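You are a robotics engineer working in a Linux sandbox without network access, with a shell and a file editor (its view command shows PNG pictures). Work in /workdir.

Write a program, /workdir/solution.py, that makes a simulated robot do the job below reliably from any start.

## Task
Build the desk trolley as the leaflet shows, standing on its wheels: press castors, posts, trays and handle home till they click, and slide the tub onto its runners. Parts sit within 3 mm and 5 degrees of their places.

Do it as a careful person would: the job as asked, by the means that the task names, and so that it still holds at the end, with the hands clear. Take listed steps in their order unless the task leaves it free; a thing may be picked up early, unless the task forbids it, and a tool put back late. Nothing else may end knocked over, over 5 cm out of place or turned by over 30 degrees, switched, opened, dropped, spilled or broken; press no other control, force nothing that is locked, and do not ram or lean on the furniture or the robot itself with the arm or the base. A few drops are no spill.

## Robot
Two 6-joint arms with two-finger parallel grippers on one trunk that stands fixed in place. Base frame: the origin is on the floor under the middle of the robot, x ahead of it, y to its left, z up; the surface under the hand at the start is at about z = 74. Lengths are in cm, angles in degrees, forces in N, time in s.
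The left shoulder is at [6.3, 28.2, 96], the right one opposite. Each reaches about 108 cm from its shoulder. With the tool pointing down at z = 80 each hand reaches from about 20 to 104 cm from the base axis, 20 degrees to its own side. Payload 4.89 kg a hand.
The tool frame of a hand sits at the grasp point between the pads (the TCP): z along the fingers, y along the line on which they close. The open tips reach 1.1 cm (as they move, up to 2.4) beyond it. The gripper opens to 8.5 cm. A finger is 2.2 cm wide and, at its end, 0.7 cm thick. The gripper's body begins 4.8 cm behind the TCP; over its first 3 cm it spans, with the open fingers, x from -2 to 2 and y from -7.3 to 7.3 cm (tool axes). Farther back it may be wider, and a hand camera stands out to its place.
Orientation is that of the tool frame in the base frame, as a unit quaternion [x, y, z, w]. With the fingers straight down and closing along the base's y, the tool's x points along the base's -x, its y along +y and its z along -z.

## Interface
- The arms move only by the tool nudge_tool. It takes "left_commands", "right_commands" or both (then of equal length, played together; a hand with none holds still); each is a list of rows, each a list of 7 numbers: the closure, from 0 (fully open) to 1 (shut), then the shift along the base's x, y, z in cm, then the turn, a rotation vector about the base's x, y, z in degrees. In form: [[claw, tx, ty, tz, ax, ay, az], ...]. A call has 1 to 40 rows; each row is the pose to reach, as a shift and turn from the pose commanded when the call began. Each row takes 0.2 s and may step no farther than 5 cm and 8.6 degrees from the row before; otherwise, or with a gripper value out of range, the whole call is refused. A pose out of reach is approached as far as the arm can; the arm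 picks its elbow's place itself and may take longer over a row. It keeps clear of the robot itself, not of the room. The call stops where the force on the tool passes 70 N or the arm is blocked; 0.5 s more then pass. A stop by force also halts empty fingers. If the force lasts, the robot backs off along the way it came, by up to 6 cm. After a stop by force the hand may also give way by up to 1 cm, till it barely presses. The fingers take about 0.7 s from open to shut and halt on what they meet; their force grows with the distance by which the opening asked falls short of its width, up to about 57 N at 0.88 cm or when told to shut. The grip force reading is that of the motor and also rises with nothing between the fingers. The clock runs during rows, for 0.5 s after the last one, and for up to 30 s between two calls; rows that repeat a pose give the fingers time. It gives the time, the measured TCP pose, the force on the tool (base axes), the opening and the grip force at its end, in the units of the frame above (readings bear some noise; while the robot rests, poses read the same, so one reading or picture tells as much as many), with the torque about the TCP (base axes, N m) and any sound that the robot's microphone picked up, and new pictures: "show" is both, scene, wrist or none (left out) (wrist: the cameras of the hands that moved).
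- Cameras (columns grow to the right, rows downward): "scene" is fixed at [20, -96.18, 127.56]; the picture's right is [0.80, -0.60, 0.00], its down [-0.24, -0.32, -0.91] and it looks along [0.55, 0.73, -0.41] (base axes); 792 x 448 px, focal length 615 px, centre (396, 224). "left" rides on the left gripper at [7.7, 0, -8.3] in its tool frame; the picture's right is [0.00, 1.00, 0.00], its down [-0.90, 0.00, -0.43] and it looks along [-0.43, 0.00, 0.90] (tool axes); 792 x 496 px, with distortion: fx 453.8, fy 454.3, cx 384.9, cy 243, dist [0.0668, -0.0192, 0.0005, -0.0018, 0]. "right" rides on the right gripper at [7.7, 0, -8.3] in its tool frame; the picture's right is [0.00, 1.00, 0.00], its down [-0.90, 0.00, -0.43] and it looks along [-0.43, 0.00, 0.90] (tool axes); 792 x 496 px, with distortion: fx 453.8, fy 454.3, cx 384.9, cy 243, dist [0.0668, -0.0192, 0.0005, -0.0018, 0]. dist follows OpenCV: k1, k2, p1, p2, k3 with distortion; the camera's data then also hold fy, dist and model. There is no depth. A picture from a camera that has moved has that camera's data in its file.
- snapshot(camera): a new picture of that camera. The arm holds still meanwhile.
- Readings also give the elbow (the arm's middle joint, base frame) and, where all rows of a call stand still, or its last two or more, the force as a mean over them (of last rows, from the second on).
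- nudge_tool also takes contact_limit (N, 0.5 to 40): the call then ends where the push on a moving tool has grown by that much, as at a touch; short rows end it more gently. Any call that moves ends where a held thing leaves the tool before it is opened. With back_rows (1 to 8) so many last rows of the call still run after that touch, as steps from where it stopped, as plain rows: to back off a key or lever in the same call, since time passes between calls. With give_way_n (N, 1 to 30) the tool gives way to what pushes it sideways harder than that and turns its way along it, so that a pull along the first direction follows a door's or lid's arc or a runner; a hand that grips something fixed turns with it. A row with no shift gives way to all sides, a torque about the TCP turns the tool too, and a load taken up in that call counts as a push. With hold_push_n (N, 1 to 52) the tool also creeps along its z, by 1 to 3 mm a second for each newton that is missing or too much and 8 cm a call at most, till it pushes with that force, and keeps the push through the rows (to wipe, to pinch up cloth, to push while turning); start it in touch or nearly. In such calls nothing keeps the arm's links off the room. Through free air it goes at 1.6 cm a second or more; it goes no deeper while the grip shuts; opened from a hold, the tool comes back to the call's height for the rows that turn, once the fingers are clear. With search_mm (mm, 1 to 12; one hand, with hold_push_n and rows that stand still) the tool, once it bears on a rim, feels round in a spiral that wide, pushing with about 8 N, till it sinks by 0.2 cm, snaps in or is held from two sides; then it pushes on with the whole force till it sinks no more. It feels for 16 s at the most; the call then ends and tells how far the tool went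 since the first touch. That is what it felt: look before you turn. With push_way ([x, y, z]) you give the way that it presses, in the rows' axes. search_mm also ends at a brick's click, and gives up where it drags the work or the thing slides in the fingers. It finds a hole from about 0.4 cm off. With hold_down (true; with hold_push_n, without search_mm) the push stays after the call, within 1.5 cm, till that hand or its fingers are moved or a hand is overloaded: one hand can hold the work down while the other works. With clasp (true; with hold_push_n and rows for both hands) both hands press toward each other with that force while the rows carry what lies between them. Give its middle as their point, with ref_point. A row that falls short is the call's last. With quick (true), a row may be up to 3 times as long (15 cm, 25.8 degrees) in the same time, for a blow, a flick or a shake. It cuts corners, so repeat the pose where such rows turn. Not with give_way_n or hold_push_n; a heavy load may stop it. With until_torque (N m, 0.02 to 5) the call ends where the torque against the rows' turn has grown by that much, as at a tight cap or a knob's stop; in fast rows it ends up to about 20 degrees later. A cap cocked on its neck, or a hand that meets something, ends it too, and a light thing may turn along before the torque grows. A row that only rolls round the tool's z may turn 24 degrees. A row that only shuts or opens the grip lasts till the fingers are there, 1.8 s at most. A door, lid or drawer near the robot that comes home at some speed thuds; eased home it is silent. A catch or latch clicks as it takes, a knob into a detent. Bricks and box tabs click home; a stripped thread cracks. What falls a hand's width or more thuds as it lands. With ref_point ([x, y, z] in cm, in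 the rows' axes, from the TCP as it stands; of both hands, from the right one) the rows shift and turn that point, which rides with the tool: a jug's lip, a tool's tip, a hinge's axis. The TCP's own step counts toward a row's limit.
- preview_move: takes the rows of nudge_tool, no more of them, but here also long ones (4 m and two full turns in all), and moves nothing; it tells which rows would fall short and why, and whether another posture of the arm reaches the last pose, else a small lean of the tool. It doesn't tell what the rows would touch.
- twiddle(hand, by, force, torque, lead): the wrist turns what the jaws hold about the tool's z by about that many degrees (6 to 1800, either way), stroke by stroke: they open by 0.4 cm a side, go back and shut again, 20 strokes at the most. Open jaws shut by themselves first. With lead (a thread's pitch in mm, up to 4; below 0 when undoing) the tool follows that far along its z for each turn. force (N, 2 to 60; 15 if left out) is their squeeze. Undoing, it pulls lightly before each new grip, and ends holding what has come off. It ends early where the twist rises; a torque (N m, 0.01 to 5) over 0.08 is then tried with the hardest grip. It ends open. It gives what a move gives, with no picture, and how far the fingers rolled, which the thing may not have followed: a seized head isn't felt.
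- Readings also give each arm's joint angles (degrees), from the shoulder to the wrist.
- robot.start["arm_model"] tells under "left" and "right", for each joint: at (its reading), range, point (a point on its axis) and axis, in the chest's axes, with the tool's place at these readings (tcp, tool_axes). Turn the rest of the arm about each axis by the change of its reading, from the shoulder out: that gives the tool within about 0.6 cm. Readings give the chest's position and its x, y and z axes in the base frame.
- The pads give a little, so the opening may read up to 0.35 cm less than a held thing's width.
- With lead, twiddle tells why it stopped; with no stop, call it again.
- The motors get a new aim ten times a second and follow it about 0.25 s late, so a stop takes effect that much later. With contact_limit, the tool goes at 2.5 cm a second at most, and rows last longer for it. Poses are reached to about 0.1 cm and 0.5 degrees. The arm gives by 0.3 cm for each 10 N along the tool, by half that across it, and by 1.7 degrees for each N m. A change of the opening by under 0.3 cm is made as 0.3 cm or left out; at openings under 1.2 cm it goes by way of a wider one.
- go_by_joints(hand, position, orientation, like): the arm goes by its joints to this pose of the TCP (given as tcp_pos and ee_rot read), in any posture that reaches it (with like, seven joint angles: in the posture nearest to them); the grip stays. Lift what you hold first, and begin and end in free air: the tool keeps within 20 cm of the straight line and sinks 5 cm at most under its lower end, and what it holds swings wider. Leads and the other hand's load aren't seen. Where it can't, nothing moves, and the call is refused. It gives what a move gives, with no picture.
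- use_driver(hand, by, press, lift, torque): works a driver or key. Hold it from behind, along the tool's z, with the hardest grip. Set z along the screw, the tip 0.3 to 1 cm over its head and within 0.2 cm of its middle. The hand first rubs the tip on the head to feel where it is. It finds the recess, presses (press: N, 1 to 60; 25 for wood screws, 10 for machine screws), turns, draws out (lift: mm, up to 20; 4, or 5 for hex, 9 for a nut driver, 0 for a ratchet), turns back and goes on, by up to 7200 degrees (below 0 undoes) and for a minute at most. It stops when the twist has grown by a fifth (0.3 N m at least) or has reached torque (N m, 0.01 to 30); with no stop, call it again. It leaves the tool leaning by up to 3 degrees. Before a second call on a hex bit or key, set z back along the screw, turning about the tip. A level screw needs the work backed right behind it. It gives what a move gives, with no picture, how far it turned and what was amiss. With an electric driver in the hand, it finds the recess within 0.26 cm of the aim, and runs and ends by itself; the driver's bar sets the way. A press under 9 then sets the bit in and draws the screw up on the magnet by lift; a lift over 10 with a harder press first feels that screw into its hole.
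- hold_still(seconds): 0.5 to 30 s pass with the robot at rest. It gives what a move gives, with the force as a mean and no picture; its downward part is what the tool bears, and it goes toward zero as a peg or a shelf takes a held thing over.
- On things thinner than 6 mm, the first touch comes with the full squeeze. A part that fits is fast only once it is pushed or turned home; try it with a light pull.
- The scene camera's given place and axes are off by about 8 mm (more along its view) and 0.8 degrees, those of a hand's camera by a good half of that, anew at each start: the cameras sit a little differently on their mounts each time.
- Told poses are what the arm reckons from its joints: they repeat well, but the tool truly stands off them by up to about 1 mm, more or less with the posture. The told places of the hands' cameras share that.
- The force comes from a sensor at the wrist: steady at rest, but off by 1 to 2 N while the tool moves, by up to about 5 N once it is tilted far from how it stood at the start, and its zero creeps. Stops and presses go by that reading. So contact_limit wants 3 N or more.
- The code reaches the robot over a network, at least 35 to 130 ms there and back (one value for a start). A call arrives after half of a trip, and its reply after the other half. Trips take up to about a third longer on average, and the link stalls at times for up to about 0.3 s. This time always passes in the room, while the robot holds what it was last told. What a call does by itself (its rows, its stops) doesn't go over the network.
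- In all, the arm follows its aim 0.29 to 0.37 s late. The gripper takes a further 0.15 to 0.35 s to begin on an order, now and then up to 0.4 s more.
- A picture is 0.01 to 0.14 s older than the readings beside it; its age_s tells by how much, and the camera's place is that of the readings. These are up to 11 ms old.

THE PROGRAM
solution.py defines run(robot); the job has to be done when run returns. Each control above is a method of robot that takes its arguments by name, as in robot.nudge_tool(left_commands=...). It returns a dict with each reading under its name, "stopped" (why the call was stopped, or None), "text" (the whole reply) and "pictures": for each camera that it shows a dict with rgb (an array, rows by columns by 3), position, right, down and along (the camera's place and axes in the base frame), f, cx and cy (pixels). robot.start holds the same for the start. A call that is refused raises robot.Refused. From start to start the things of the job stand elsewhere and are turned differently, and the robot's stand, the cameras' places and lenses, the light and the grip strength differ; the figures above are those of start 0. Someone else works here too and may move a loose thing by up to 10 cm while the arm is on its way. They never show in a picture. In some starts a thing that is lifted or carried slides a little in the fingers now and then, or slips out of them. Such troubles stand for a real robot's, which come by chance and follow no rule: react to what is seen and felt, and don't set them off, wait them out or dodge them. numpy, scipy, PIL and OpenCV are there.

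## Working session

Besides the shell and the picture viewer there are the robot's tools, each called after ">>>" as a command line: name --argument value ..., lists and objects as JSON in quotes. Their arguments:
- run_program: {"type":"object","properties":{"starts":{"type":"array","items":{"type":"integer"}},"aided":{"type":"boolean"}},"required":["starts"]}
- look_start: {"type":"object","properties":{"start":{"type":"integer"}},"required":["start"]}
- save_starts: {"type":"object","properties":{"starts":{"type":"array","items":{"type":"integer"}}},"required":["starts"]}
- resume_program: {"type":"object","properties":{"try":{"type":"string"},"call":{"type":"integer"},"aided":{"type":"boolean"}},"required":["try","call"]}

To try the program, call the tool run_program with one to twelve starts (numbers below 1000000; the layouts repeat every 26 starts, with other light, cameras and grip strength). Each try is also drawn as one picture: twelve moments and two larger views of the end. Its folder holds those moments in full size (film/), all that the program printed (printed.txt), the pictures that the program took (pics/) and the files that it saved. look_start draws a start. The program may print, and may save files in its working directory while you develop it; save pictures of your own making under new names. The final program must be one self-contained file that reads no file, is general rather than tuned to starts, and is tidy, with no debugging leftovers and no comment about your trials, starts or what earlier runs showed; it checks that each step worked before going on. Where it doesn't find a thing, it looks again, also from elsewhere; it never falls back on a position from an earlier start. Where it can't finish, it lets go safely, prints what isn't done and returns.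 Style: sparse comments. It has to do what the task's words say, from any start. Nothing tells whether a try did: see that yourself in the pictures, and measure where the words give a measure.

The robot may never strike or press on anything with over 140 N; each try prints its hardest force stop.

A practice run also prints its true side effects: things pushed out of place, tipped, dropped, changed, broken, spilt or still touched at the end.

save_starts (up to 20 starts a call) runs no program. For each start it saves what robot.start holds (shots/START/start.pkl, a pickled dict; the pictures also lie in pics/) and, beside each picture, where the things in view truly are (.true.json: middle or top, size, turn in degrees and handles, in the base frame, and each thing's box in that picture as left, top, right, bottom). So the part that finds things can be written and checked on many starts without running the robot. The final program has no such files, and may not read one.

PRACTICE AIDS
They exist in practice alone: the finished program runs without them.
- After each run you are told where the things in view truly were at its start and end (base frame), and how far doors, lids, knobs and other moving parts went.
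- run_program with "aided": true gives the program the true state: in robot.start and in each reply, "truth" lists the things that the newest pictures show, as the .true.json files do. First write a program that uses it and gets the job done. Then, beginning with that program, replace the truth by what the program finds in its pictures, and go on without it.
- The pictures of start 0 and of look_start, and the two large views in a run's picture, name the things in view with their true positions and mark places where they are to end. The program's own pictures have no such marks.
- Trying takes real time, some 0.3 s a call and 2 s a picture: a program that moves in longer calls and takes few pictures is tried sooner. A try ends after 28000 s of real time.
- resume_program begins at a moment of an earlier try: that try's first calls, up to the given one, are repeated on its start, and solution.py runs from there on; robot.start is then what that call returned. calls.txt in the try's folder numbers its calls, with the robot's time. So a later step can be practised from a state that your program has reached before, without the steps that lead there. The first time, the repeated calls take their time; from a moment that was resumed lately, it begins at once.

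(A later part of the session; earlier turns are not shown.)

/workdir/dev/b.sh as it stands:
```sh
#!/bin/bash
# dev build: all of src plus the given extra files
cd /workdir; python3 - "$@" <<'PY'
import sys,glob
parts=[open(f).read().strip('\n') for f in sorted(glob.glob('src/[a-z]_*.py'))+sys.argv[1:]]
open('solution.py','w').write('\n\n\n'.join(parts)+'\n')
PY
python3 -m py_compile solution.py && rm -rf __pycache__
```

```bash
cd /workdir; sed -n 1,270p src/j_*
```

```text
# ---------------------------------------------------------------- the job

HARDEST = 52
DEPTH = 1.1
TOP = pose(None, 2 * TIER * Z)
HANDLE_SEAT = shifted(TOP, (CORNERS[0, 0], 0, RIM))
TUB_HOME = shifted(TOP, -(TUB_HANGS + TUB_RIM) * Z)
BAR_GRASPS = bar_grasps((0, 15, -15, 30, -30, 45, -45), (0, 20, -20, 35, -35), (0, 1.5, -1.5), (1.0, 1.7))
END_GRASPS = wall_grasps((WALL / 2 - WALL_X, 0, 2 * TIER + 1.4), X)


def holding_grasps(side):
    """For the hand that steadies the trolley: by a long wall of its top, by its end or by its handle."""
    walls = [grasp for x in (0, 2.5, -2.5, 5, -5)
             for grasp in wall_grasps((x, side[1] * (WALL_Y - WALL / 2), 2 * TIER + 1.4), Y, abs(x) / 25)]
    bar = [Grasp(HANDLE_SEAT @ grasp.T, grasp.width, grasp.opening, grasp.cost + 0.6) for grasp in BAR_GRASPS]
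    return walls + END_GRASPS + bar


def both_ways(seat):
    return [(0.0, seat @ flat(0, 0, 0, yaw)) for yaw in (0, 180)]


class Builder(Handler):
    """Puts the trolley together. A seat is a part's pose in the trolley's axes, once it is home."""

    def __init__(self, robot):
        super().__init__(robot)
        self.tub, self.tub_off = None, 0.0
        self.unloaded = np.zeros(3)

    def goals(self, seats):
        return [(cost, self.trolley.T @ seat) for cost, seat in seats]

    def fetch(self, name, seats, grasps=None, avoid=()):
        """Takes up a loose part so that it can go into one of the seats; gives the arm and that seat."""
        if not self.parts(name):
            raise Trouble(f"no {name} is in view")
        plan_for = lambda thing, *skip: self.choose(thing, grasps or GRASPS[name], self.goals(seats), None, avoid, skip)
        thing = min(self.parts(name), key=lambda thing: getattr(plan_for(thing), "cost", 100 - bool(self.any_grasp(thing))))
        for _ in range(4):
            self.inspect(thing)
            plan = plan_for(thing)
            if plan:
                self.pick(plan.arm, thing, plan.grasp)
                if plan.grasp.swings:
                    plan.arm.hold, plan.arm.swing = inv(plan.hold), -19.0
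                return plan.arm, seats[plan.goal][1]
            plan = self.any_grasp(thing)
            if not plan:
                self.make_room(thing)
                continue
            self.pick(plan.arm, thing, plan.grasp)
            if name == "handle":
                if not self.choose(thing, grasps, self.goals(seats), [self.other(plan.arm)], held=True):
                    plan = self.hand_over(plan.arm, GRASPS[name])
                plan = self.hand_over(plan.arm, grasps, self.goals(seats))
                return plan.arm, seats[plan.goal][1]
            self.put_aside(plan.arm, serves=lambda T: getattr(plan_for(new_part(name, T), thing), "cost", np.inf) < 4)
        raise Trouble(f"the {name} can't be gripped as it has to be")

    def any_grasp(self, thing, skip=(), extra=()):
        """A grasp with which the thing can also be put down again."""
        apron = Thing("apron", Shape().box((self.table.edge - 8, -99, TABLE - 1), (self.table.edge, 99, TABLE), 0), np.eye(4))
        return self.choose(thing, GRASPS[thing.name], extra=[apron, *extra], skip=skip)

    def make_room(self, thing):
        """Moves a neighbour that keeps the fingers from the thing."""
        near = [other for other in self.parts() + [self.trolley] * (not self.upright) if other is not thing]
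        near = sorted(near, key=lambda other: room_for(thing, [thing.T], [other], 9)[0])[:3]
        zone = Thing("zone", Shape().box(thing.bounds[0] - 1.5, thing.bounds[1] + 1.5), thing.T)
        for skip in [[other] for other in near] + [near[:2], near]:
            freed = lambda *moved: getattr(self.any_grasp(thing, skip, moved), "cost", np.inf) < 3
            for other in skip if freed() else ():
                if other is self.trolley:
                    return self.drag(self.way_off(thing))
                if self.any_grasp(other):
                    return self.clear_away(other, zone, lambda T: freed(new_part(other.name, T)))
        raise Trouble(f"the {thing.name} can't be gripped where it lies")

    def clear_away(self, part, zone, serves=None):
        self.inspect(part)
        plan = self.any_grasp(part)
        if not plan:
            raise Trouble(f"the {part.name} is in the way")
        self.pick(plan.arm, part, plan.grasp)
        self.put_aside(plan.arm, [zone], serves)

    def tool_for(self, arm, seat):
        return self.trolley.T @ seat @ inv(arm.hold)

    def bring(self, arm, seat, offset, spots=(0.3 * Z,)):
        """Holds the load off its seat by offset, with the load and the trolley measured there."""
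        self.travel(arm, shifted(self.tool_for(arm, seat), offset + 1.2 * unit(offset)))
        for _ in range(3):
            before = self.tool_for(arm, seat)
            self.measure(arm, (self.trolley.T @ seat)[:3, 3] + spots, 1 if arm.load.name in ("castor", "post") else 2)
            if not self.settle(arm, shifted(self.tool_for(arm, seat), offset), 5):
                break
            far, bent = apart(before, self.tool_for(arm, seat))
            if far < 0.5 and bent < 3:
                return
        raise Trouble(f"the {arm.load.name} didn't come to its place")

    def insert(self, arm, seat):
        """Lowers the load into its seat as far as it goes freely; gives the tool's pose for when it is home."""
        for _ in range(4):
            self.bring(arm, seat, (DEPTH + 1.0) * Z)
            self.make_way(arm, [shifted(self.tool_for(arm, seat), -2 * Z)])
            self.unloaded, self.snapped = arm.force, False
            if (self.thread if arm.grasp.swings else self.probe)(arm, seat):
                return self.tool_for(arm, seat)
            self.shift(arm, 1.5 * Z)
            wedged = (arm.force - self.unloaded)[2] < -1.4
            if wedged:
                self.slide(arm, shifted(self.tool_for(arm, seat), 0.15 * Z), 0.3, 12)
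                return self.tool_for(arm, seat)
        raise Trouble(f"the {arm.load.name} doesn't go into its place")

    def thread(self, arm, seat):
        """Sets the tip of a hanging castor in its hole, then brings the stem upright."""
        goal, home = self.tool_for(arm, seat), self.trolley.T @ seat
        tip = apply(home @ about_axle(arm.swing), -STEM * Z) - apply(home, -STEM * Z)
        self.settle(arm, shifted(goal, (DEPTH + 0.4) * Z - tip))
        for by in ((DEPTH - 0.2) * Z - tip, (DEPTH - 0.4) * Z, 0.15 * Z):
            if not self.slide(arm, shifted(goal, by), 0.3, 5):
                break
        return arm.T[2, 3] - goal[2, 3] < 0.5

    def probe(self, arm, seat):
        """Dips the load into its seat; where it meets the rim, again a little aside. Wide parts tilt, so they get less push."""
        goal, first = self.tool_for(arm, seat), self.random.uniform(0, 360)
        low, entered, step = (0.3, 1.02, 0.14) if arm.load.name == "post" else (0.65, 0.9, 0.09)
        for aside in [0 * X] + [turn(Z, first + 60 * k) @ (step * X) for k in range(6)]:
            over, dipped = (shifted(goal, aside + height * Z) for height in (DEPTH + 0.45, low))
            up = shifted(arm.aim, max(over[2, 3] - arm.aim[2, 3], 0) * Z)
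            self.follow(arm, [up, up, over, over, *straight(over, dipped, 0.2), dipped], contact_limit=20)
            if arm.T[2, 3] - goal[2, 3] < entered:
                if arm.load.name == "post":
                    return True
                self.slide(arm, shifted(goal, aside + 0.15 * Z), 0.2, 8)
                if arm.T[2, 3] - goal[2, 3] < 0.36:
                    return True
        return False

    def press(self, arm, floor, way=-Z):
        """Pushes on step by step till a click is heard, but not below floor; tells whether it was."""
        for _ in range(14):
            if self.snapped or (arm.force - self.unloaded)[2] > HARDEST or arm.T[2, 3] < floor:
                break
            self.shift(arm, 0.35 * way)
        self.relax(arm)
        return self.snapped

    def poke(self, thing, point):
        """Presses a point of a seated part with the shut fingertips."""
        plan = self.choose(thing, touches(point, 0.0))
        if not plan:
            raise Trouble(f"the {thing.name} can't be reached to press it")
        arm = plan.arm
        self.approach(arm, thing, plan.grasp, [0.2, 0.2, 0.05, 0.1, 0.1, 1])
        self.unloaded, self.snapped = arm.force, False
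        done = self.press(arm, arm.T[2, 3] - 1.6)
        self.shift(arm, 6 * Z)
        if not done:
            raise Trouble(f"the {thing.name} didn't click home")

    def attach(self, thing, seat):
        shape = Shape().add(self.trolley.shape, np.zeros(3))
        if thing.name == "castor":
            shape.add(SWIVEL, seat[:3, 3] - SWIVEL.rods[0][1])
            self.wheel_seats.append(seat)
        else:
            shape.add(thing.shape, seat[:3, 3])
        if thing.name == "top":
            self.trolley.T = self.trolley.T @ pose(seat[:3, :3])
        self.trolley.reshape(shape)
        self.things.remove(thing)
        self.wanted[thing.name] -= 1

    def check_seated(self, arm, thing, seat):
        """Looks whether a part that has been let go of lies in its seat."""
        P = apply(thing.T, thing.core[::1 + len(thing.core) // 12])
        views = [self.watch(self.other(arm), P, thing)]
        views.append(self.watch(arm, P, thing, [views[0].eye]))
        self.trolley.T = self.levelled(self.trolley.T)
        fits = register(views, [thing.fit([0.3, 0.3, 0.3, 4, 4, 2]), self.trolley.fit(STANDING)])
        thing.T, self.trolley.T = (fit.T for fit in fits)
        corners = CORNERS[:2] * (0, 1, 0) if thing.name == "handle" else CORNERS
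        off = np.linalg.norm(apply(thing.T, corners) - apply(self.trolley.T @ seat, corners), axis=1).max()
        if min(fit.score for fit in fits) < TRUSTED or off > 1.15:
            raise Trouble(f"the {thing.name} doesn't lie in its seat")

    def mount_castor(self, corner):
        outward = heading(np.sign(corner))
        seats = [(abs(by) / 60, flat(*corner[:2], -STUB, outward + by) @ UPSIDE_DOWN) for by in range(-165, 181, 15)]
        arm, seat = self.fetch("castor", seats)
        for _ in range(3):
            goal = self.insert(arm, seat)
            if self.press(arm, goal[2, 3] - 0.35):
                castor = arm.load
                self.let_go(arm)
                return self.attach(castor, seat)
            self.shift(arm, 3 * Z)
        raise Trouble("the castor didn't click home")

    def mount_post(self, corner, tier):
        arm, seat = self.fetch("post", [(0.0, flat(*corner[:2], tier * TIER + RIM, spin)) for spin in range(0, 360, 15)])
        post = arm.load
        done = self.press(arm, self.insert(arm, seat)[2, 3] - 0.5)
        self.let_go(arm)
        if not done:
            post.T = self.trolley.T @ seat
            self.poke(post, POST * Z)
        self.attach(post, seat)

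    def mount_tray(self, name, tier):
        seats = both_ways(pose(None, tier * TIER * Z))
        if name == "top":
            seats = [(2.0 * ((self.trolley.T @ seat)[1, 0] > 0), seat) for _, seat in seats]
        arm, seat = self.fetch(name, seats)
        tray = arm.load
        self.insert(arm, seat)
        self.relax(arm)
        self.let_go(arm)
        self.check_seated(arm, tray, seat)
        self.poke(tray, FLOOR * Z)
        self.attach(tray, seat)

    def steady(self, arm, grasps, avoid):
        """Takes hold of the trolley's top, clear of what the other arm is going to do; follows how that shifts it."""
        plan = self.choose(self.trolley, grasps, arms=[arm], extra=avoid)
        if not plan:
            raise Trouble("the trolley can't be held")
        seen = lambda: adjust([self.look(arm)], [self.trolley.fit(LYING)], FINE, others=bodies(self.things, self.trolley)).T
        measured = self.trolley.T
        self.approach(arm, self.trolley, plan.grasp, STANDING)
        self.trolley.T = before = seen()
        self.close(arm, self.trolley, plan.grasp)
        self.trolley.T = seen() @ inv(before) @ (measured if apart(measured, before)[0] < 0.6 else before)

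    def mount_handle(self):
        arm, seat = self.fetch("handle", [(0.0, HANDLE_SEAT)], BAR_GRASPS)
        handle = arm.load
        self.insert(arm, seat)
        self.relax(arm)
        self.let_go(arm)
        self.check_seated(arm, handle, seat)
        outward = self.trolley.T[:3, 0]
        arm = self.left if outward[1] > 0 else self.right
        for inward in (0.4, 0.25, 0.55):
            plan = self.choose(handle, bar_grasps((0, 15), (10, 0, -10, 25), (0,), (1.0,)), arms=[arm])
            if not plan:
                break
            if not self.other(arm).grasp:
                self.steady(self.other(arm), END_GRASPS, arm.things(handle.T @ plan.grasp.T, 3.4))
            self.seize(arm, handle, plan.grasp, [0.3, 0.3, 0.1, 2, 2, 1])
            self.unloaded, self.snapped = arm.force, False
            start = arm.aim
            done = self.press(arm, arm.T[2, 3] - 1.0, -Z - inward * outward)
            self.slide(arm, start)
            self.let_go(arm)
            if done:
                self.let_go(self.other(arm))
                return self.attach(handle, seat)
        raise Trouble("the handle didn't click home")

    def enter(self, arm, seat, out):
        """Slides the tub's flange into the runners, one corner ahead for more play; tells whether they bear it."""
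        goal, axes = self.tool_for(arm, seat), self.trolley.T[:3, :3]
```

```bash
cd /workdir; sed -n 271,520p src/j_*; cat dev/drop.py; cat dev/rec.py
```

```text
        square = shifted(goal, 7.2 * axes @ out)
        skew = swung(square, turn(Z, -5 * out[1]), apply(self.trolley.T, 6.6 * X + 6.2 * out))
        stops = [shifted(T, axes @ (x * X - depth * out)) for T, x, depth in
                 ((skew, -0.25, -1.1), (skew, -0.25, 0.55), (skew, 0.2, 0.55), (square, 0.2, 0.6), (square, 0, 1.2))]
        self.settle(arm, stops[0], 5)
        if not (all(self.slide(arm, T, 0.25, 4) for T in stops[1:]) and self.slide(arm, goal, 0.8, 8)):
            return False
        self.pause()
        self.unloaded = arm.force
        for _ in range(5):
            self.shift(arm, -0.2 * Z)
            self.pause()
            if (arm.force - self.unloaded)[2] > 1.2:
                return self.slide(arm, shifted(goal, -0.3 * Z))
        self.slide(arm, goal)
        return False

    def hang_tub(self):
        """Slides the tub onto its runners as far as the fingers can hold it."""
        out = Y * -np.sign(self.trolley.T[0, 1])
        away = lambda by: by * self.trolley.T[:3, :3] @ out
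        plan = self.choose(self.trolley, holding_grasps(-out), arms=[self.left])
        avoid = [Thing(thing.name, thing.shape, shifted(thing.T, away(by) - 3 * Y)) for by in (0, -10)
                 for thing in (self.left.things(self.trolley.T @ plan.grasp.T, 3.0) if plan else ())]
        arm, seat = self.fetch("tub", both_ways(shifted(TUB_HOME, 5.2 * out + 0.25 * Z)), avoid=avoid)
        tub, holder = arm.load, self.other(arm)
        grip = arm.T[:3, 3] + 1.2 * arm.T[:3, 2]
        arm.hold = inv(arm.T) @ swung(tub.T, turn(np.cross(Z, tub.middle - grip), TUB_SAG), grip)
        for _ in range(2):  # held by its thin rim, the tub sags slowly till it comes to rest
            self.pause(24)
        mouth = [x * self.trolley.T[:3, 0] + away(2) + z * Z for x in (-9, 9) for z in (-5, 5)]
        for _ in range(4):
            self.bring(arm, seat, away(9.0), mouth)
            self.steady(holder, holding_grasps(-out), arm.things(self.tool_for(arm, seat), 3.0) + arm.things())
            if self.enter(arm, seat, out):
                break
            self.shift(arm, away(9.5 - (arm.T - self.tool_for(arm, seat))[:3, 3] @ away(1)), 1.0)
            self.let_go(holder)
        else:
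            raise Trouble("the tub doesn't go onto its runners")
        arm.grasp = Grasp(arm.grasp.T, WALL, 1.8)
        self.let_go(arm)
        self.tub, self.tub_off = tub, 5.2 * out[1]
        tub.name, self.wanted["tub"] = "hanging tub", 0

    def locate_tub(self, arm):
        """Finds how far the tub hangs from the middle of its runners."""
        tub, views = self.tub, []
        tub.T = self.trolley.T @ shifted(TUB_HOME, self.tub_off * Y)
        front = -5.9 * np.sign(tub.T[0, 1])
        P, ahead = apply(tub.T, [(x, front, z) for x in (-5.9, 5.9) for z in (0.5, 3.3)]), apply(tub.T, 6 * front * Y)
        for _ in range(2):
            views.append(self.watch(arm, P, tub, [ahead] + [view.eye for view in views], (64, 75, 84), (24, 30, 36)))
        self.trolley.T = refit(views, self.trolley.fit(STANDING), [tub.body]).T
        tub.T = self.trolley.T @ shifted(TUB_HOME, self.tub_off * Y)
        sliding = Fit(tub_shape(0.1), tub.T, [0.03, 0.5, 0.03, 0.1, 0.1, 0.2], axes=tub.T[:3, :3])
        fits = register(views, [sliding, self.trolley.fit(STANDING)], pinned=0)
        if min(fit.score for fit in fits) < TRUSTED:
            raise Trouble("the tub doesn't hang on its runners")
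        tub.T, self.trolley.T = (fit.T for fit in fits)
        self.tub_off = (inv(self.trolley.T) @ tub.T)[1, 3]

    def push_tub(self):
        """Pushes the tub to the middle of its runners with the fingertips, while the other hand holds the trolley."""
        free = [arm for arm in self.arms if not arm.grasp]
        arm = min(free, key=lambda arm: math.dist(arm.T[:3, 3], self.tub.middle))
        for _ in range(5):
            self.locate_tub(arm)
            if abs(self.tub_off) < 0.26:
                self.tub = None
                return
            way = -np.sign(self.tub_off) * Y
            along = self.trolley.T[:3, :3] @ way
            for tool in nudges(way):
                end = self.trolley.T @ shifted(TUB_HOME, -0.05 * way) @ tool
                start = shifted(end, -(abs(self.tub_off) + 2.5) * along)
                if self.clearance(arm, straight(start, end, 1.0), self.around(arm, [self.tub]), 4.5).min() > 0.2:
                    break
            else:
                raise Trouble("the tub can't be reached to push it")
            if not self.other(arm).grasp:
                self.steady(self.other(arm), holding_grasps(way), arm.things(start, 4.5) + arm.things(end, 4.5))
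            self.spread(arm, 4.5)
            self.travel(arm, start)
            self.settle(arm, start)
            self.slide(arm, end, 0.4, 8)
            self.pause()
            self.tub_off = -way[1] * min((end - arm.T)[:3, 3] @ along + 0.05, abs(self.tub_off))
            self.tub.T = self.trolley.T @ shifted(TUB_HOME, self.tub_off * Y)
            self.shift(arm, -4 * along, 2.0)
        raise Trouble("the tub is not in the middle of its runners")

    def sites(self, depths):
        """Places for the trolley to stand on, so far from the table's edge; the first depth is the best."""
        y = self.trolley.T[1, 3]
        sites = [(abs(dx - depths[0]) / 5 + abs(dy) / 20 + abs(yaw) / 25, flat(self.table.edge + dx, y + dy, TABLE + WHEELS_HIGH, end + yaw))
                 for dx in depths for dy in (0, -3, 3, -6, 6, -10, 10) for yaw in (0, 10, -10, 20, -20) for end in (90, -90)]
        room = room_for(self.trolley, [T for _, T in sites], self.things[1:], 4)
        return [(cost + (4 - gap) / 3, T) for (cost, T), gap in zip(sites, room) if gap > 0.8]

    def way_off(self, thing):
        """A short free way for the base that takes it off the thing."""
        start, others, ways = self.trolley.T, self.things[1:], []
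        least = min(room_for(self.trolley, [start], others)[0], 0.5) - 0.05
        for far, way in itertools.product((2, 3.5, 5, 7), range(0, 360, 15)):
            path = straight(start, shifted(start, turn(Z, way) @ (far * X)), 1.0)
            if path[-1][0, 3] > self.table.edge + 10 and room_for(self.trolley, path, others, 1).min() > least:
                gaps = [room_for(self.trolley, path[-1:], things, 4)[0] for things in ([thing], self.parts())]
                ways.append((gaps[0] + gaps[1] / 2 - far / 10, path))
        if not ways:
            raise Trouble("the base is hemmed in")
        return max(ways, key=lambda way: way[0])[1]

    def way_to_edge(self, things):
        """The freest way for the base to where a long side overhangs the table's edge."""
        start, ways = self.trolley.T, []
        square = turn(Z, -wrap(heading(start[:3, 0]) - 90, 180)) @ start[:3, :3]
        for dy, first in itertools.product((0, 1, -1, 2, -2, 4, -4, 6, -6, 9, -9), (0, 0.5, 1)):
            end = pose(square, (self.table.edge + WALL_Y - 3.5, start[1, 3] + dy, start[2, 3]))
            via = pose(square, start[:3, 3] + first * dy * Y)
            path = [T for a, b in ((start, via), (via, end)) for T in straight(a, b, 1.0)]
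            ways.append((min(room_for(self.trolley, path[1:], things).min(), 1.5) - abs(dy) / 40, path))
        return max(ways, key=lambda way: way[0])

    def drag(self, path):
        """Moves the upturned base under the open fingertips."""
        plan = self.choose(self.trolley, touches(np.zeros(3), 6.0, Z), [(0.0, path[-1])])
        if not plan:
            raise Trouble("the base can't be reached to move it")
        arm = plan.arm
        self.approach(arm, self.trolley, plan.grasp, STANDING)
        self.unloaded = arm.force
        for _ in range(8):
            if (arm.force - self.unloaded)[2] < 7:
                self.shift(arm, -0.25 * Z if (arm.force - self.unloaded)[2] > 2 else -0.4 * Z)
        hold = inv(self.trolley.T) @ arm.aim
        self.follow(arm, [shifted(T, (self.trolley.T - T)[2, 3] * Z) @ hold for T in path + path[-1:]])
        self.trolley.T = arm.aim @ inv(hold)
        self.shift(arm, 7 * Z)
        self.locate_trolley(arm)

    def drag_to_edge(self):
        """Clears the base's way, and what the trolley is going to stand in front of, and drags it."""
        path = self.way_to_edge(self.holders + self.parts("shelf", "top", "tub"))[1]
        y = path[-1][1, 3]
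        lane = Thing("lane", Shape().box((self.table.edge, y - 13, TABLE), (self.table.edge + 60, y + 13, TABLE + 9)), np.eye(4))
        for part in self.parts():
            if room_for(self.trolley, path, [part]).min() < 0.8 or lane.distance(part.middle[None])[0] < 0:
                self.clear_away(part, lane)
        self.drag(self.way_to_edge(self.things[1:])[1])

    def carry_base(self, grasps, depths):
        sites = self.sites(depths)
        plan = sites and self.choose(self.trolley, grasps, sites)
        if plan:
            self.pick(plan.arm, self.trolley, plan.grasp)
            self.set_down(plan.arm, sites[plan.goal][1])
            self.locate_trolley(plan.arm)
        return plan

    def turn_over(self):
        """Stands the base on its wheels, well back from the table's edge."""
        for _ in range(4):
            if not self.upright and not self.carry_base(GRASPS["base"], (13, 12, 11)):
                self.drag_to_edge()
        if not self.upright:
            raise Trouble("the base can't be turned over")
        if self.trolley.T[0, 3] < self.table.edge + 15:
            self.carry_base(GRASPS["shelf"], (19, 17, 21))

    def recover(self):
        """Frees the hands, and looks at everything afresh."""
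        for arm in self.arms:
            if arm.grasp and not arm.load:
                self.let_go(arm)
        for arm in self.arms:
            if arm.load:
                views, corners = [], apply(self.trolley.T, CORNERS)
                with contextlib.suppress(Trouble):
                    for _ in range(3):
                        views.append(self.watch(self.other(arm), corners, self.trolley, [view.eye for view in views],
                                                (20, 35, 50), (42, 48)))
                    self.find_trolley(views)
                self.put_aside(arm)
        if self.calibrated:
            self.take_stock(self.sweep())

    def persist(self, step, *args):
        for left in range(5, -1, -1):
            try:
                if left < 5:
                    self.recover()
                return step(*args)
            except Trouble as trouble:
                print(f"{trouble}; {'looking again' if left else 'giving up'}")
                if not left:
                    raise

    def far_first(self):
        return sorted(CORNERS, key=lambda corner: -math.dist(apply(self.trolley.T, corner), self.left.shoulder))

    def build(self):
        self.persist(self.calibrate)
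        for corner in self.far_first():
            self.persist(self.mount_castor, corner)
        self.persist(self.turn_over)
        for tier, tray in enumerate(("shelf", "top")):
            for corner in self.far_first():
                self.persist(self.mount_post, corner, tier)
            self.persist(self.mount_tray, tray, tier + 1)
        self.persist(self.mount_handle)
        self.persist(self.hang_tub)
        self.persist(self.push_tub)

    def withdraw(self):
        """Lets go of everything, and takes the hands away."""
        for arm in sorted(self.arms, key=lambda arm: arm.load is None):
            try:
                if arm.load:
                    self.put_aside(arm)
            except Trouble:
                self.slide(arm, shifted(arm.aim, (TABLE - arm.load.corners()[:, 2].min()) * Z), 0.5, 5)
            if arm.grasp:
                self.let_go(arm)
        for arm in self.arms:
            with contextlib.suppress(Trouble):
                self.park(arm)

    def undone(self):
        return [f"{count} x {name}" for name, count in self.wanted.items() if count] + ["pushing the tub in"] * bool(self.tub)


def run(robot):
    builder = Builder(robot)
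    try:
        builder.build()
    except Trouble:
        print("Not done:", ", ".join(builder.undone()))
    else:
        print("The trolley is built.")
    with contextlib.suppress(Trouble):
        builder.withdraw()
# practice only: lets go of parts in the air to exercise the recovery
DROPS={'post':(0.35,15),'castor':(0.3,6),'shelf':(1,12),'top':(1,22),'handle':(1,12),'tub':(1,20),'base':(1,12)}
DROPPED=set(); RNG=[]
_pick=Builder.pick
def pick(self,arm,thing,grasp):
    _pick(self,arm,thing,grasp)
    if not RNG: RNG.append(np.random.default_rng(int(abs(arm.T[:3,3].sum())*1000)))
    p,H=DROPS[thing.name]
    if STEP[0] not in DROPPED:
        DROPPED.add(STEP[0])
        if RNG[0].random()<p:
            T=self.drawn_in(arm,shifted(arm.aim,RNG[0].uniform(0.2,1)*H*Z))
            if self.clearance(arm,straight(arm.aim,T,2)[1:] or [T]).min()<0: return
            self.slide(arm,T); log('DROP',show(thing))
            self.spread(arm,arm.width+2.5); self.spread(arm,0); log('   still held?',arm.width)
Builder.pick=pick
_ts=Builder.take_stock
TRUTH={}
_look2=Mover.look
def look(self,arm):
    v=_look2(self,arm)
    for t in self.robot.last.get('truth') or []:
        if t.get('centre') is not None: TRUTH[t['name'],tuple(np.round(t['centre']))]=t
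    return v
Mover.look=look
_rec=Builder.recover
def recover(self):
    TRUTH.clear()
    try: _rec(self)
    finally: log('     TRUE',[(n.split()[-1],t['centre'],t.get('yaw'),t.get('tilt')) for (n,_),t in TRUTH.items() if n.split()[-1] not in('hood','wheel','block') and not ('post' in n and (t.get('tilt') or 0)<3 and min(abs(t['centre'][2]-z) for z in (79.5,85.4,95.5))<0.3)])
Builder.recover=recover
import pickle, time, traceback
MAXCALL=MAXSTEP=1e9; WATCH=(); VERBOSE=JOINTS=0; SEEN=set(); PICS=[]; LOG=open('log.txt','w'); CALLS=[0]; BIN=open('pics.bin','wb')
def P4(T): return '(%.2f %.2f %.2f y%.1f t%.1f)'%(*T[:3,3],heading(T[:3,0]),angle(T[:3,2],Z))
def log(*a): print(f'[{CALLS[0]} p{len(PICS)} {time.process_time():.0f}s]',*a,file=LOG,flush=True)
class Done(BaseException): pass
T0=time.time()
class Spy:
    def __init__(s,r): s.r=r; s.start=r.start; s.Refused=r.Refused
    def __getattr__(s,k):
        f=getattr(s.r,k)
        def g(**kw):
            if CALLS[0]>=MAXCALL: raise Done
            CALLS[0]+=1; r=f(**kw); s.last=r
            if VERBOSE and k!='snapshot': log(k,{a:(len(v),np.round(v[-1],1).tolist()) if 'comm' in a else v for a,v in kw.items()},r['text'][:VERBOSE].replace('\n',' | '))
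            for h,sd in (('left',1),('right',-1)):
                if h+'_commands' in kw:
                    qr=np.delete(np.array(r[h+'_joint angles']),2); qm=joints(sd,[pose(Rotation.from_quat(r[h+'_ee_rot']).as_matrix(),r[h+'_tcp_pos'])])[0]
                    if np.abs(qr-qm).max()>6 or JOINTS: log('   JOINTS',h,qr.round(0),'model',qm.round(0),np.round(r[h+'_tcp_pos'],1),len(kw[h+'_commands']),'t',r['t'],r['text'].split('\n')[0][:150]*(not r['text'].startswith('t:')))
            if r.get('stopped'): h='left' if 'left_commands' in kw else 'right'; log('   STOP',r['stopped'].replace('stopped in ','').replace('the force on the tool changed by as much as was asked','touch')[:31],r[h+'_tcp_pos'],r[h+'_ft_force'])
            for l in r['text'].split('\n'):
                if 'out of reach' in l: h='left' if 'left_commands' in kw else 'right'; log('   TEXT',l.replace('out of reach, approached as far as the arm can','')[:200],r[h+'_tcp_pos'],r[h+'_joint angles'])
            for l in r['text'].split('\n'):
                if l.startswith('heard'): log('  ',l)
            return r
        return g
_look=Mover.look
def look(self,arm):
    v=_look(self,arm); p=dict(self.robot.last['pictures'][arm.name]); b=cv2.imencode('.png',p['rgb'],[cv2.IMWRITE_PNG_COMPRESSION,1])[1]; p['rgb']=(BIN.tell(),b.size); BIN.write(b.tobytes()); BIN.flush()
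    v.n=len(PICS)
    if WATCH:
        tr=self.robot.last.get('truth') or []
        log('     truth',arm.name,[(t['name'][:12],t.get('centre'),t.get('yaw'),t.get('tilt')) for t in tr if any(w in t['name'] for w in WATCH)])
    PICS.append(dict(pic=p,cam=arm.name,T={a.name:a.T for a in self.arms},w={a.name:a.width for a in self.arms},err=arm.camera.error,cast=arm.camera.cast,things=[(t.name,t.T) for t in self.things],wanted=dict(self.wanted),call=CALLS[0],fits=[])); return v
Mover.look=look
_adjust=adjust
def adjust(views,fits,*a,**k):
    r=_adjust(views,fits,*a,**k); LAST[:]=[views,fits]; return r
LAST=[[],[]]
_refit=refit; _register=register
def refit(views,*a,**k):
    r=_refit(views,*a,**k); LAST[:]=[views,[r]]; return r
def register(views,*a,**k):
    r=_register(views,*a,**k); LAST[:]=[views,r]; return r
def keep():
    for v in LAST[0]: PICS[v.n]['fits']+=[(f.shape.__dict__,f.T,f.score) for f in LAST[1]]
    return 'pics',[v.n for v in LAST[0]],'scores',[round(float(f.score),2) for f in LAST[1]]
def show(x):
    if isinstance(x,Arm): return x.name
    if isinstance(x,Thing): return x.name+(P4(x.T) if x.T is not None else '')
    if isinstance(x,np.ndarray): return P4(x) if x.shape==(4,4) else str(x.round(2)) if x.size<5 else ''
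    if isinstance(x,Grasp): return f'G(w{x.width:.1f} o{x.opening} c{x.cost:.2f})'
    if isinstance(x,Plan): return f'Plan({x.cost:.2f} {x.arm.name} {show(x.grasp)})'
    if isinstance(x,(str,int,bool,float,type(None),np.bool_)): return str(x)
    return ''
def traced(name,after=None,before=True):
    f=getattr(Builder,name)
    def g(self,*a,**k):
        if before: log(name,*map(show,a))
        try: r=f(self,*a,**k)
        except Trouble as t:
            if not getattr(t,'told',0): t.told=1; log('!!',name,t,*(keep() if LAST else ()))
            raise
        if after: log('  ',name,'->',*after(self,r,*a))
        return r
    setattr(Builder,name,g)
for n in 'mount_castor mount_post mount_tray mount_handle hang_tub push_tub turn_over carry_base drag_to_edge drag make_room clear_away recover put_aside hand_over steady poke set_down fetch persist'.split(): traced(n,before=n not in('fetch','persist'))
traced('take_stock',lambda s,r,*a:[show(t) for t in s.things[2:] if t.name!='holder' and not (t.name=='post' and t.T[2,2]>0.99)]+[len(s.holders),len(s.parts('post'))],False)
traced('steady',lambda s,r,*a:[show(s.trolley),*keep()],False)
traced('inspect',lambda s,r,t:[show(t),*keep()],False)
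traced('approach',lambda s,r,arm,t,g,sp:[arm.name,show(t),show(g),'tool',P4(arm.T),*keep()],False)
traced('close',lambda s,r,arm,*a:[arm.width],False)
traced('measure',lambda s,r,arm,*a:[show(arm.load),show(s.trolley),'hold',np.round(arm.hold[:3,3],2),'swing %.1f'%arm.swing if arm.grasp.swings else '',*keep()],False)
traced('check_seated',lambda s,r,arm,t,seat:[P4(inv(s.trolley.T@seat)@t.T),*keep()],False)
traced('locate_tub',lambda s,r,*a:[P4(inv(s.trolley.T@TUB_HOME)@s.tub.T),show(s.trolley),*keep()],False)
traced('locate_trolley',lambda s,r,*a:[show(s.trolley),*keep()],False)
traced('insert',lambda s,r,arm,*a:[(arm.T[:3,3]-r[:3,3]).round(2),(arm.force-s.unloaded).round(1),'tool',P4(arm.T)],False)
_follow=Builder.follow
def follow(self,arm,poses,**k):
    r=_follow(self,arm,poses,**k)
    if k.get('contact_limit')==20: log('   dip',(arm.T[:3,3]-poses[-1][:3,3]+(0,0,.3 if arm.load.name=='post' else .65)).round(2),(arm.force-self.unloaded).round(1))
    return r
Builder.follow=follow
_relax=Builder.relax
def relax(self,arm):
    log('   relax',P4(arm.T),(arm.force-getattr(self,'unloaded',0)).round(1),self.snapped); _relax(self,arm)
Builder.relax=relax
_travel=Builder.travel
def travel(self,arm,goal,*a):
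    A=arm.aim
    try: _travel(self,arm,goal,*a)
    except Trouble: log('   travel',arm.name,P4(A),'->',P4(goal),self.clearance(arm,[A,goal]).round(2),'other',P4(self.other(arm).T)); STATES['t%d'%CALLS[0]]=dump(self),goal; raise
    if apart(arm.T,goal)[0]>0.3 or apart(arm.T,goal)[1]>1.5: log('   SHORT',arm.name,P4(A),'->',P4(goal),'at',P4(arm.T),'other',P4(self.other(arm).T))
Builder.travel=travel
STATES={}; STEP=[0]; RESUME=None
def dump(s):
    return dict(more=dict(wheel_seats=list(s.wheel_seats),tub_off=s.tub_off),grasps=[a.grasp and a.grasp.__dict__.copy() for a in s.arms],step=STEP[0],wanted=dict(s.wanted),things=[{k:(dict(v.__dict__) if k=='shape' else v) for k,v in t.__dict__.items() if k!='crate'} for t in s.things],
                arms=[(a.camera.error,a.camera.cast,a.claw,a.T,a.width) for a in s.arms])
def restore(s,d):
    s.wanted=dict(d['wanted']); s.things=[]
    for t in d['things']:
        sh=Shape(); sh.__dict__.update(t['shape']); sh.tubes=[k if len(k)==6 else (*k,np.zeros(3)) for k in sh.tubes]; th=Thing(t['name'],sh); th.__dict__.update({k:v for k,v in t.items() if k!='shape'}); s.things.append(th)
        if th.name in SHAPES: th.reshape(SHAPES[th.name])
    s.table,s.leaflet,s.trolley=s.things[:3]; s.holders=s.parts('holder'); s.__dict__.update(d.get('more',{})); s.tub=(s.parts('hanging tub') or [None])[0]
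    for a,g in zip(s.arms,d.get('grasps',[])): a.grasp=g and Grasp(g['T'],g['width'],g['opening'])
    for a,(e,c,claw,T,w) in zip(s.arms,d['arms']): a.camera.error,a.camera.cast,a.claw,a.T,a.aim,a.width=e,c,claw,T,T,w
_persist=Builder.persist; _calibrate=Builder.calibrate; SKIP=[0]
def persist(self,step,*a):
    if step==self.calibrate: return _persist(self,step)
    STEP[0]+=1
    if STEP[0]<SKIP[0]: return
    STATES[CALLS[0]]=dump(self); log('== step',STEP[0],'wall %.0f'%(time.time()-T0))
    if STEP[0]>MAXSTEP: raise Done
    return _persist(self,step,*a)
def calibrate(self):
    if not RESUME: return _calibrate(self)
    d=pickle.load(open(f'/workdir/runs/{RESUME[0]}/states.pkl','rb'))[RESUME[1]]; restore(self,d); self.scatter=3.0; self.calibrated=True; SKIP[0]=d['step']; CALLS[0]=RESUME[1]
Builder.persist=persist; Builder.calibrate=calibrate
_run=run
def run(robot):
    if 'left_tcp_pos' not in robot.start: robot.start=robot.hold_still(seconds=0.5)
    try: _run(Spy(robot))
    except Done: pass
    except Exception: log(traceback.format_exc()); print(traceback.format_exc()[-600:])
    finally: log('end'); pickle.dump(PICS,open('pics.pkl','wb')); pickle.dump(STATES,open('states.pkl','wb'))
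```

```bash
cd /workdir; dev/b.sh; cp solution.py tmp/sol_058.py; cp -r src tmp/src_058; for r in 059_start260 059_start272; do echo "=== $r"; grep -n -E 'DROP base' runs/$r/log.txt | head -2; done; awk '/DROP base/{f=1} f' runs/059_start260/log.txt | cut -c1-210 | head -70
```

```text
=== 059_start260
68:[351 p87 131s] DROP base(63.09 -11.32 85.16 y90.1 t179.8)
=== 059_start272
77:[409 p105 154s] DROP base(62.83 -6.59 85.90 y90.0 t179.8)
[351 p87 131s] DROP base(63.09 -11.32 85.16 y90.1 t179.8)
[354 p87 131s]    still held? 2.31
[354 p87 131s] set_down left (70.40 -11.44 79.08 y-90.0 t0.0)
[360 p87 132s]    relax (63.84 -11.40 80.31 y89.8 t90.3) [-1.9 -2.8 -6. ] True
[362 p87 132s]    heard: thud
[365 p88 133s] !! locate_trolley the trolley is not in view pics [87] scores [0.08]
[365 p88 133s] recover
[393 p100 144s]    take_stock -> base(83.35 -10.30 79.09 y-69.6 t0.0) shelf(92.59 27.10 73.96 y154.0 t0.1) top(93.95 -50.69 75.11 y162.2 t0.0) tub(68.30 -46.69 74.09 y89.6 t0.0) handle(74.64 8.44 75.87 y-94.1 t
[393 p100 144s]      TRUE [('base', [83.4, -10.4, 80.4], 110.0, 0), ('tub', [68.2, -46.8, 75.8], -91.0, 0), ('castor', [91.9, -17.0, 78.2], -30.0, 180), ('castor', [85.5, 0.2, 78.2], 57.0, 180), ('castor', [81.
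[393 p100 144s] turn_over
[393 p100 144s] == step 6 wall 1094
[393 p100 144s] mount_post [9.2 5.7 0. ] 0
[393 p100 145s]    inspect -> post(63.89 23.34 75.75 y-5.5 t0.1) pics [97, 98, 99] scores [0.95]
[400 p101 145s]    approach -> right post(63.85 23.32 75.77 y-5.5 t0.1) G(w2.0 o3.6 c0.17) tool (63.83 23.32 83.03 y-110.7 t160.1) pics [100] scores [0.81]
[402 p101 145s]    close -> 2.0
[413 p103 146s]    measure -> post(91.85 -16.93 85.00 y-69.1 t0.4) base(83.34 -10.30 79.09 y-69.6 t0.1) hold [2.44 0.02 6.78]  pics [101, 102] scores [0.71, 0.84]
[417 p103 146s]    dip [ 0.03 -0.02  0.27] [-0.6  0.4  0.2]
[417 p103 146s]    insert -> [ 0.03 -0.02  0.27] [-0.6  0.4  0.2] tool (91.93 -16.96 89.15 y-174.4 t160.6)
[423 p103 146s]    heard: snap
[423 p103 146s]    relax (92.01 -16.94 88.89 y-174.4 t160.1) [-0.3  0.1 28.5] True
[426 p103 146s] == step 7 wall 1149
[426 p103 146s] mount_post [ 9.2 -5.7  0. ] 0
[426 p103 146s]    inspect -> post(64.07 28.35 75.80 y1.3 t0.0) pics [101, 102] scores [0.71, 0.84]
[433 p104 147s]    approach -> right post(64.18 28.35 75.66 y-0.4 t0.3) G(w2.0 o3.6 c0.17) tool (64.21 28.41 83.07 y-165.8 t160.1) pics [103] scores [0.82]
[435 p104 147s]    close -> 1.96
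[443 p106 148s]    measure -> post(81.25 -20.76 85.19 y-84.9 t1.0) base(83.67 -10.17 79.08 y-70.5 t0.1) hold [2.61 0.08 6.75]  pics [104, 105] scores [0.7, 0.77]
[448 p106 148s]    dip [-0.03 -0.04  0.33] [-0.4 -0.4  0.5]
[448 p106 148s]    insert -> [-0.03 -0.04  0.33] [-0.4 -0.4  0.5] tool (81.40 -20.99 89.25 y109.0 t160.6)
[452 p106 148s]    heard: snap
[452 p106 148s]    relax (81.51 -20.94 88.90 y108.8 t160.3) [-0.7 -1.2 18.5] True
[455 p106 148s] == step 8 wall 1199
[455 p106 148s] mount_post [-9.2  5.7  0. ] 0
[455 p106 148s]    inspect -> post(69.65 33.17 75.77 y0.1 t0.1) pics [104, 105] scores [0.7, 0.77]
[462 p107 148s]    approach -> left post(69.69 33.14 75.75 y0.1 t0.1) G(w2.0 o3.6 c0.17) tool (69.65 33.06 83.12 y45.0 t160.1) pics [106] scores [0.81]
[464 p107 148s]    close -> 2.0
[474 p109 150s]    measure -> post(85.89 0.44 84.94 y-173.9 t0.1) base(83.87 -10.17 79.08 y-71.0 t0.1) hold [2.6  0.04 6.89]  pics [107, 108] scores [0.75, 0.82]
[480 p109 150s]    dip [0.02 0.01 0.81] [-0.6  1.3  8.1]
[480 p109 150s]    insert -> [0.02 0.01 0.81] [-0.6  1.3  8.1] tool (86.34 0.43 89.83 y-133.0 t159.7)
[488 p109 150s]    relax (86.21 0.58 87.14 y-133.6 t160.3) [-1.9  3.9 10.5] False
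[491 p109 150s] poke post(86.25 0.39 81.66 y-176.0 t0.1) [0.   0.   8.55]
[497 p110 150s] !! approach the post is not where it was pics [109] scores [0.11]
[497 p110 150s] recover
[530 p125 164s] !! inspect the post is not where it was pics [122, 124, 123] scores [0.09]
[530 p125 164s]    take_stock -> base(76.88 -11.16 79.08 y-95.3 t0.0) shelf(92.58 27.10 73.99 y154.0 t0.1) top(93.95 -50.69 75.11 y162.2 t0.0) tub(68.28 -46.69 74.07 y89.6 t0.0) handle(74.63 8.42 75.87 y-94.1 t
[530 p125 164s]      TRUE [('base', [76.9, -11.3, 80.4], 85.0, 0), ('tub', [68.2, -46.8, 75.8], -91.0, 0), ('castor', [81.7, -20.9, 78.2], -56.0, 180), ('castor', [83.4, -2.6, 78.2], 31.0, 180), ('castor', [70.
[530 p125 164s] mount_post [-9.2  5.7  0. ] 0
[530 p125 164s]    inspect -> post(69.29 23.14 75.78 y-1.8 t0.1) pics [122, 124, 123] scores [0.09]
[537 p126 164s]    approach -> left post(69.35 23.18 75.79 y-0.8 t0.3) G(w2.0 o3.6 c0.17) tool (69.35 23.21 83.11 y44.1 t159.9) pics [125] scores [0.8]
[539 p126 164s]    close -> 2.0
[545 p126 164s]    SHORT left (69.37 23.21 87.14 y44.2 t159.7) -> (83.43 -2.53 92.30 y-140.4 t160.1) at (83.53 -2.62 93.21 y-139.9 t159.8) other (93.59 -75.73 85.38 y-136.8 t142.1)
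[551 p128 166s] !! measure the post or the trolley is not where it was pics [126, 127] scores [0.69, 0.34]
[551 p128 166s] recover
[559 p131 167s] put_aside left
[559 p131 168s] set_down left (87.19 3.18 75.16 y29.2 t0.3)
[562 p131 168s]    SHORT left (83.53 -2.62 93.21 y-139.9 t159.8) -> (87.18 3.21 85.98 y74.1 t159.9) at (87.11 3.29 85.08 y73.8 t160.2) other (55.65 -8.70 102.68 y173.6 t150.9)
[563 p131 168s]    relax (87.16 3.27 82.55 y74.0 t159.9) [-0.7  0.2  4.8] False
[593 p143 180s]    take_stock -> base(73.18 3.50 79.08 y-172.0 t0.0) shelf(92.58 27.11 73.99 y154.0 t0.1) top(93.96 -50.69 75.09 y162.2 t0.0) tub(68.28 -46.69 74.07 y89.6 t0.0) handle(74.95 13.61 75.78 y-82.4 t
[593 p143 180s]      TRUE [('base', [78.6, -12.2, 80.4], 77.0, 0), ('tub', [68.2, -46.8, 75.8], -91.0, 0), ('castor', [82.2, -22.5, 78.2], -63.0, 180), ('castor', [86.2, -4.5, 78.2], 24.0, 180), ('castor', [71.
[593 p143 180s] mount_post [-9.2  5.7  0. ] 0
[599 p146 181s]    inspect -> post(87.16 3.22 75.18 y39.7 t0.3) pics [143, 145, 144] scores [0.83]
[606 p147 181s] !! approach the fingers didn't get to the post pics [146] scores [0.43]
[606 p147 181s] recover
[610 p147 182s]    SHORT right (86.32 1.29 88.18 y-110.6 t159.9) -> (71.50 -6.40 106.80 y-165.6 t163.6) at (71.41 -6.41 106.28 y-165.5 t163.6) other (45.94 46.01 103.97 y170.0 t170.2)
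[640 p162 193s] !! inspect the post is not where it was pics [160, 159, 161] scores [0.09]
[640 p162 193s]    take_stock -> base(74.46 3.11 79.11 y-165.8 t0.1) shelf(92.57 27.09 73.99 y154.0 t0.1) top(93.96 -50.69 75.10 y162.2 t0.0) tub(68.29 -46.70 74.11 y89.5 t0.0) handle(74.96 13.65 75.79 y-80.4 t
[640 p162 193s]      TRUE [('base', [74.5, 3.0, 80.4], 14.0, 0), ('tub', [68.2, -46.8, 75.8], -91.0, 0), ('castor', [67.0, -4.8, 78.2], -127.0, 180), ('castor', [84.8, -0.2, 78.2], -39.0, 180), ('castor', [64.2
[640 p162 193s] mount_post [-9.2  5.7  0. ] 0
[640 p162 194s]    inspect -> post(64.23 33.37 75.74 y-5.6 t0.1) pics [160, 159, 161] scores [0.09]
[647 p163 194s]    approach -> left post(64.22 33.41 75.74 y-5.7 t0.1) G(w2.0 o3.6 c0.17) tool (64.26 33.38 83.17 y159.3 t160.1) pics [162] scores [0.83]
[649 p163 194s]    close -> 2.0
```

```bash
cd /workdir; for f in runs/05[0-8]*/log.txt runs/04*/log.txt; do grep -H -E 'left the tool' $f | cut -c1-170; done | head -60
```

```text
(no output)
```

```bash
cd /workdir; ls runs | cut -d_ -f1 | sort | uniq -c | tail -22 | tr '\n' ' '; echo; for f in runs/04[0-9]*/log.txt runs/05[0-8]*/log.txt; do grep -H -B3 -E 'slipped' $f | grep -E 'STOP|slipped|close|approach|measure' | cut -c6-200; done | head -70
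```

```text
      1 038       1 039       1 040       1 041       1 042       4 043      12 044      12 045       1 046       6 047       1 048      12 049       1 050       1 051       1 052       1 053       1 054       1 055       1 056      12 057      12 058      12 059 
049_start106/log.txt-[622 p114 116s]    close -> 1.96
049_start106/log.txt-[625 p114 116s]    STOP row 5 (right hand): the held th [74.62, 2.02, 102.4] [0.5, -1.1, -1.8]
049_start106/log.txt:[625 p114 116s] !! insert the post slipped out of the fingers pics [113] scores [0.84]
057_start130/log.txt-[354 p65 116s]    close -> 1.96
057_start130/log.txt-[356 p65 116s]    STOP row 5 (right hand): the held th [64.11, 28.3, 96.37] [0.4, 0.7, -1.2]
057_start130/log.txt:[356 p65 116s] !! insert the post slipped out of the fingers pics [64] scores [0.71]
057_start130/log.txt-[427 p81 131s]    STOP row 5 (left hand): the held thi [69.53, 33.21, 96.38] [0.1, 2.2, -1.1]
057_start130/log.txt:[427 p81 131s] !! insert the post slipped out of the fingers pics [80] scores [0.85]
057_start130/log.txt-[805 p140 186s]    STOP row 13 (right hand): the held t [74.18, -46.44, 116.87] [0.4, 0.5, 0.1]
057_start130/log.txt:[805 p140 186s] !! hang_tub the tub slipped out of the fingers pics [139] scores [0.73]
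057_start142/log.txt-[497 p92 157s]    close -> 2.0
057_start142/log.txt-[499 p92 157s]    STOP row 5 (right hand): the held th [70.76, 21.86, 99.33] [-0.3, 0.5, -1.5]
057_start142/log.txt:[499 p92 157s] !! insert the post slipped out of the fingers pics [91] scores [0.77]
057_start150/log.txt-[567 p90 128s]    approach -> right top(88.72 -51.01 75.07 y-12.7 t0.1) G(w0.6 o3.0 c0.29) tool (90.38 -44.77 78.61 y167.4 t175.0) pics [89] scores [0.74]
057_start150/log.txt-[569 p90 128s]    close -> 0.64
057_start150/log.txt-[570 p90 128s]    STOP row 4 (right hand): the held th [90.38, -44.74, 82.54] [0.3, 0.3, -0.6]
057_start150/log.txt:[570 p90 128s] !! fetch the top slipped out of the fingers pics [89] scores [0.74]
058_start210/log.txt-[333 p62 92s]    STOP row 5 (right hand): the held th [70.84, 20.7, 96.35] [0.6, -0.9, -1.2]
058_start210/log.txt:[333 p62 92s] !! insert the post slipped out of the fingers pics [61] scores [0.78]
058_start210/log.txt-[456 p84 110s]    approach -> right post(69.65 5.70 75.80 y-0.4 t0.4) G(w2.0 o3.6 c0.17) tool (69.70 5.66 83.24 y-45.9 t159.3) pics [83] scores [0.65]
058_start210/log.txt-[458 p84 110s]    close -> 1.99
058_start210/log.txt-[459 p84 110s]    STOP row 4 (right hand): the held th [69.68, 5.67, 87.19] [1.5, -0.5, 0.0]
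058_start210/log.txt:[459 p84 110s] !! fetch the post slipped out of the fingers pics [83] scores [0.65]
058_start211/log.txt-[187 p48 73s]    close -> 2.74
058_start211/log.txt-[190 p48 73s]    STOP row 18 (right hand): the held t [70.3, -17.99, 85.73] [-0.7, 0.8, -1.2]
058_start211/log.txt:[190 p48 73s] !! insert the castor slipped out of the fingers pics [47] scores [0.82]
058_start211/log.txt-[400 p82 106s]    close -> 2.02
058_start211/log.txt-[403 p82 106s]    STOP row 4 (left hand): the held thi [66.11, 33.68, 95.98] [0.9, -0.3, -1.7]
058_start211/log.txt:[403 p82 106s] !! insert the post slipped out of the fingers pics [81] scores [0.81]
```

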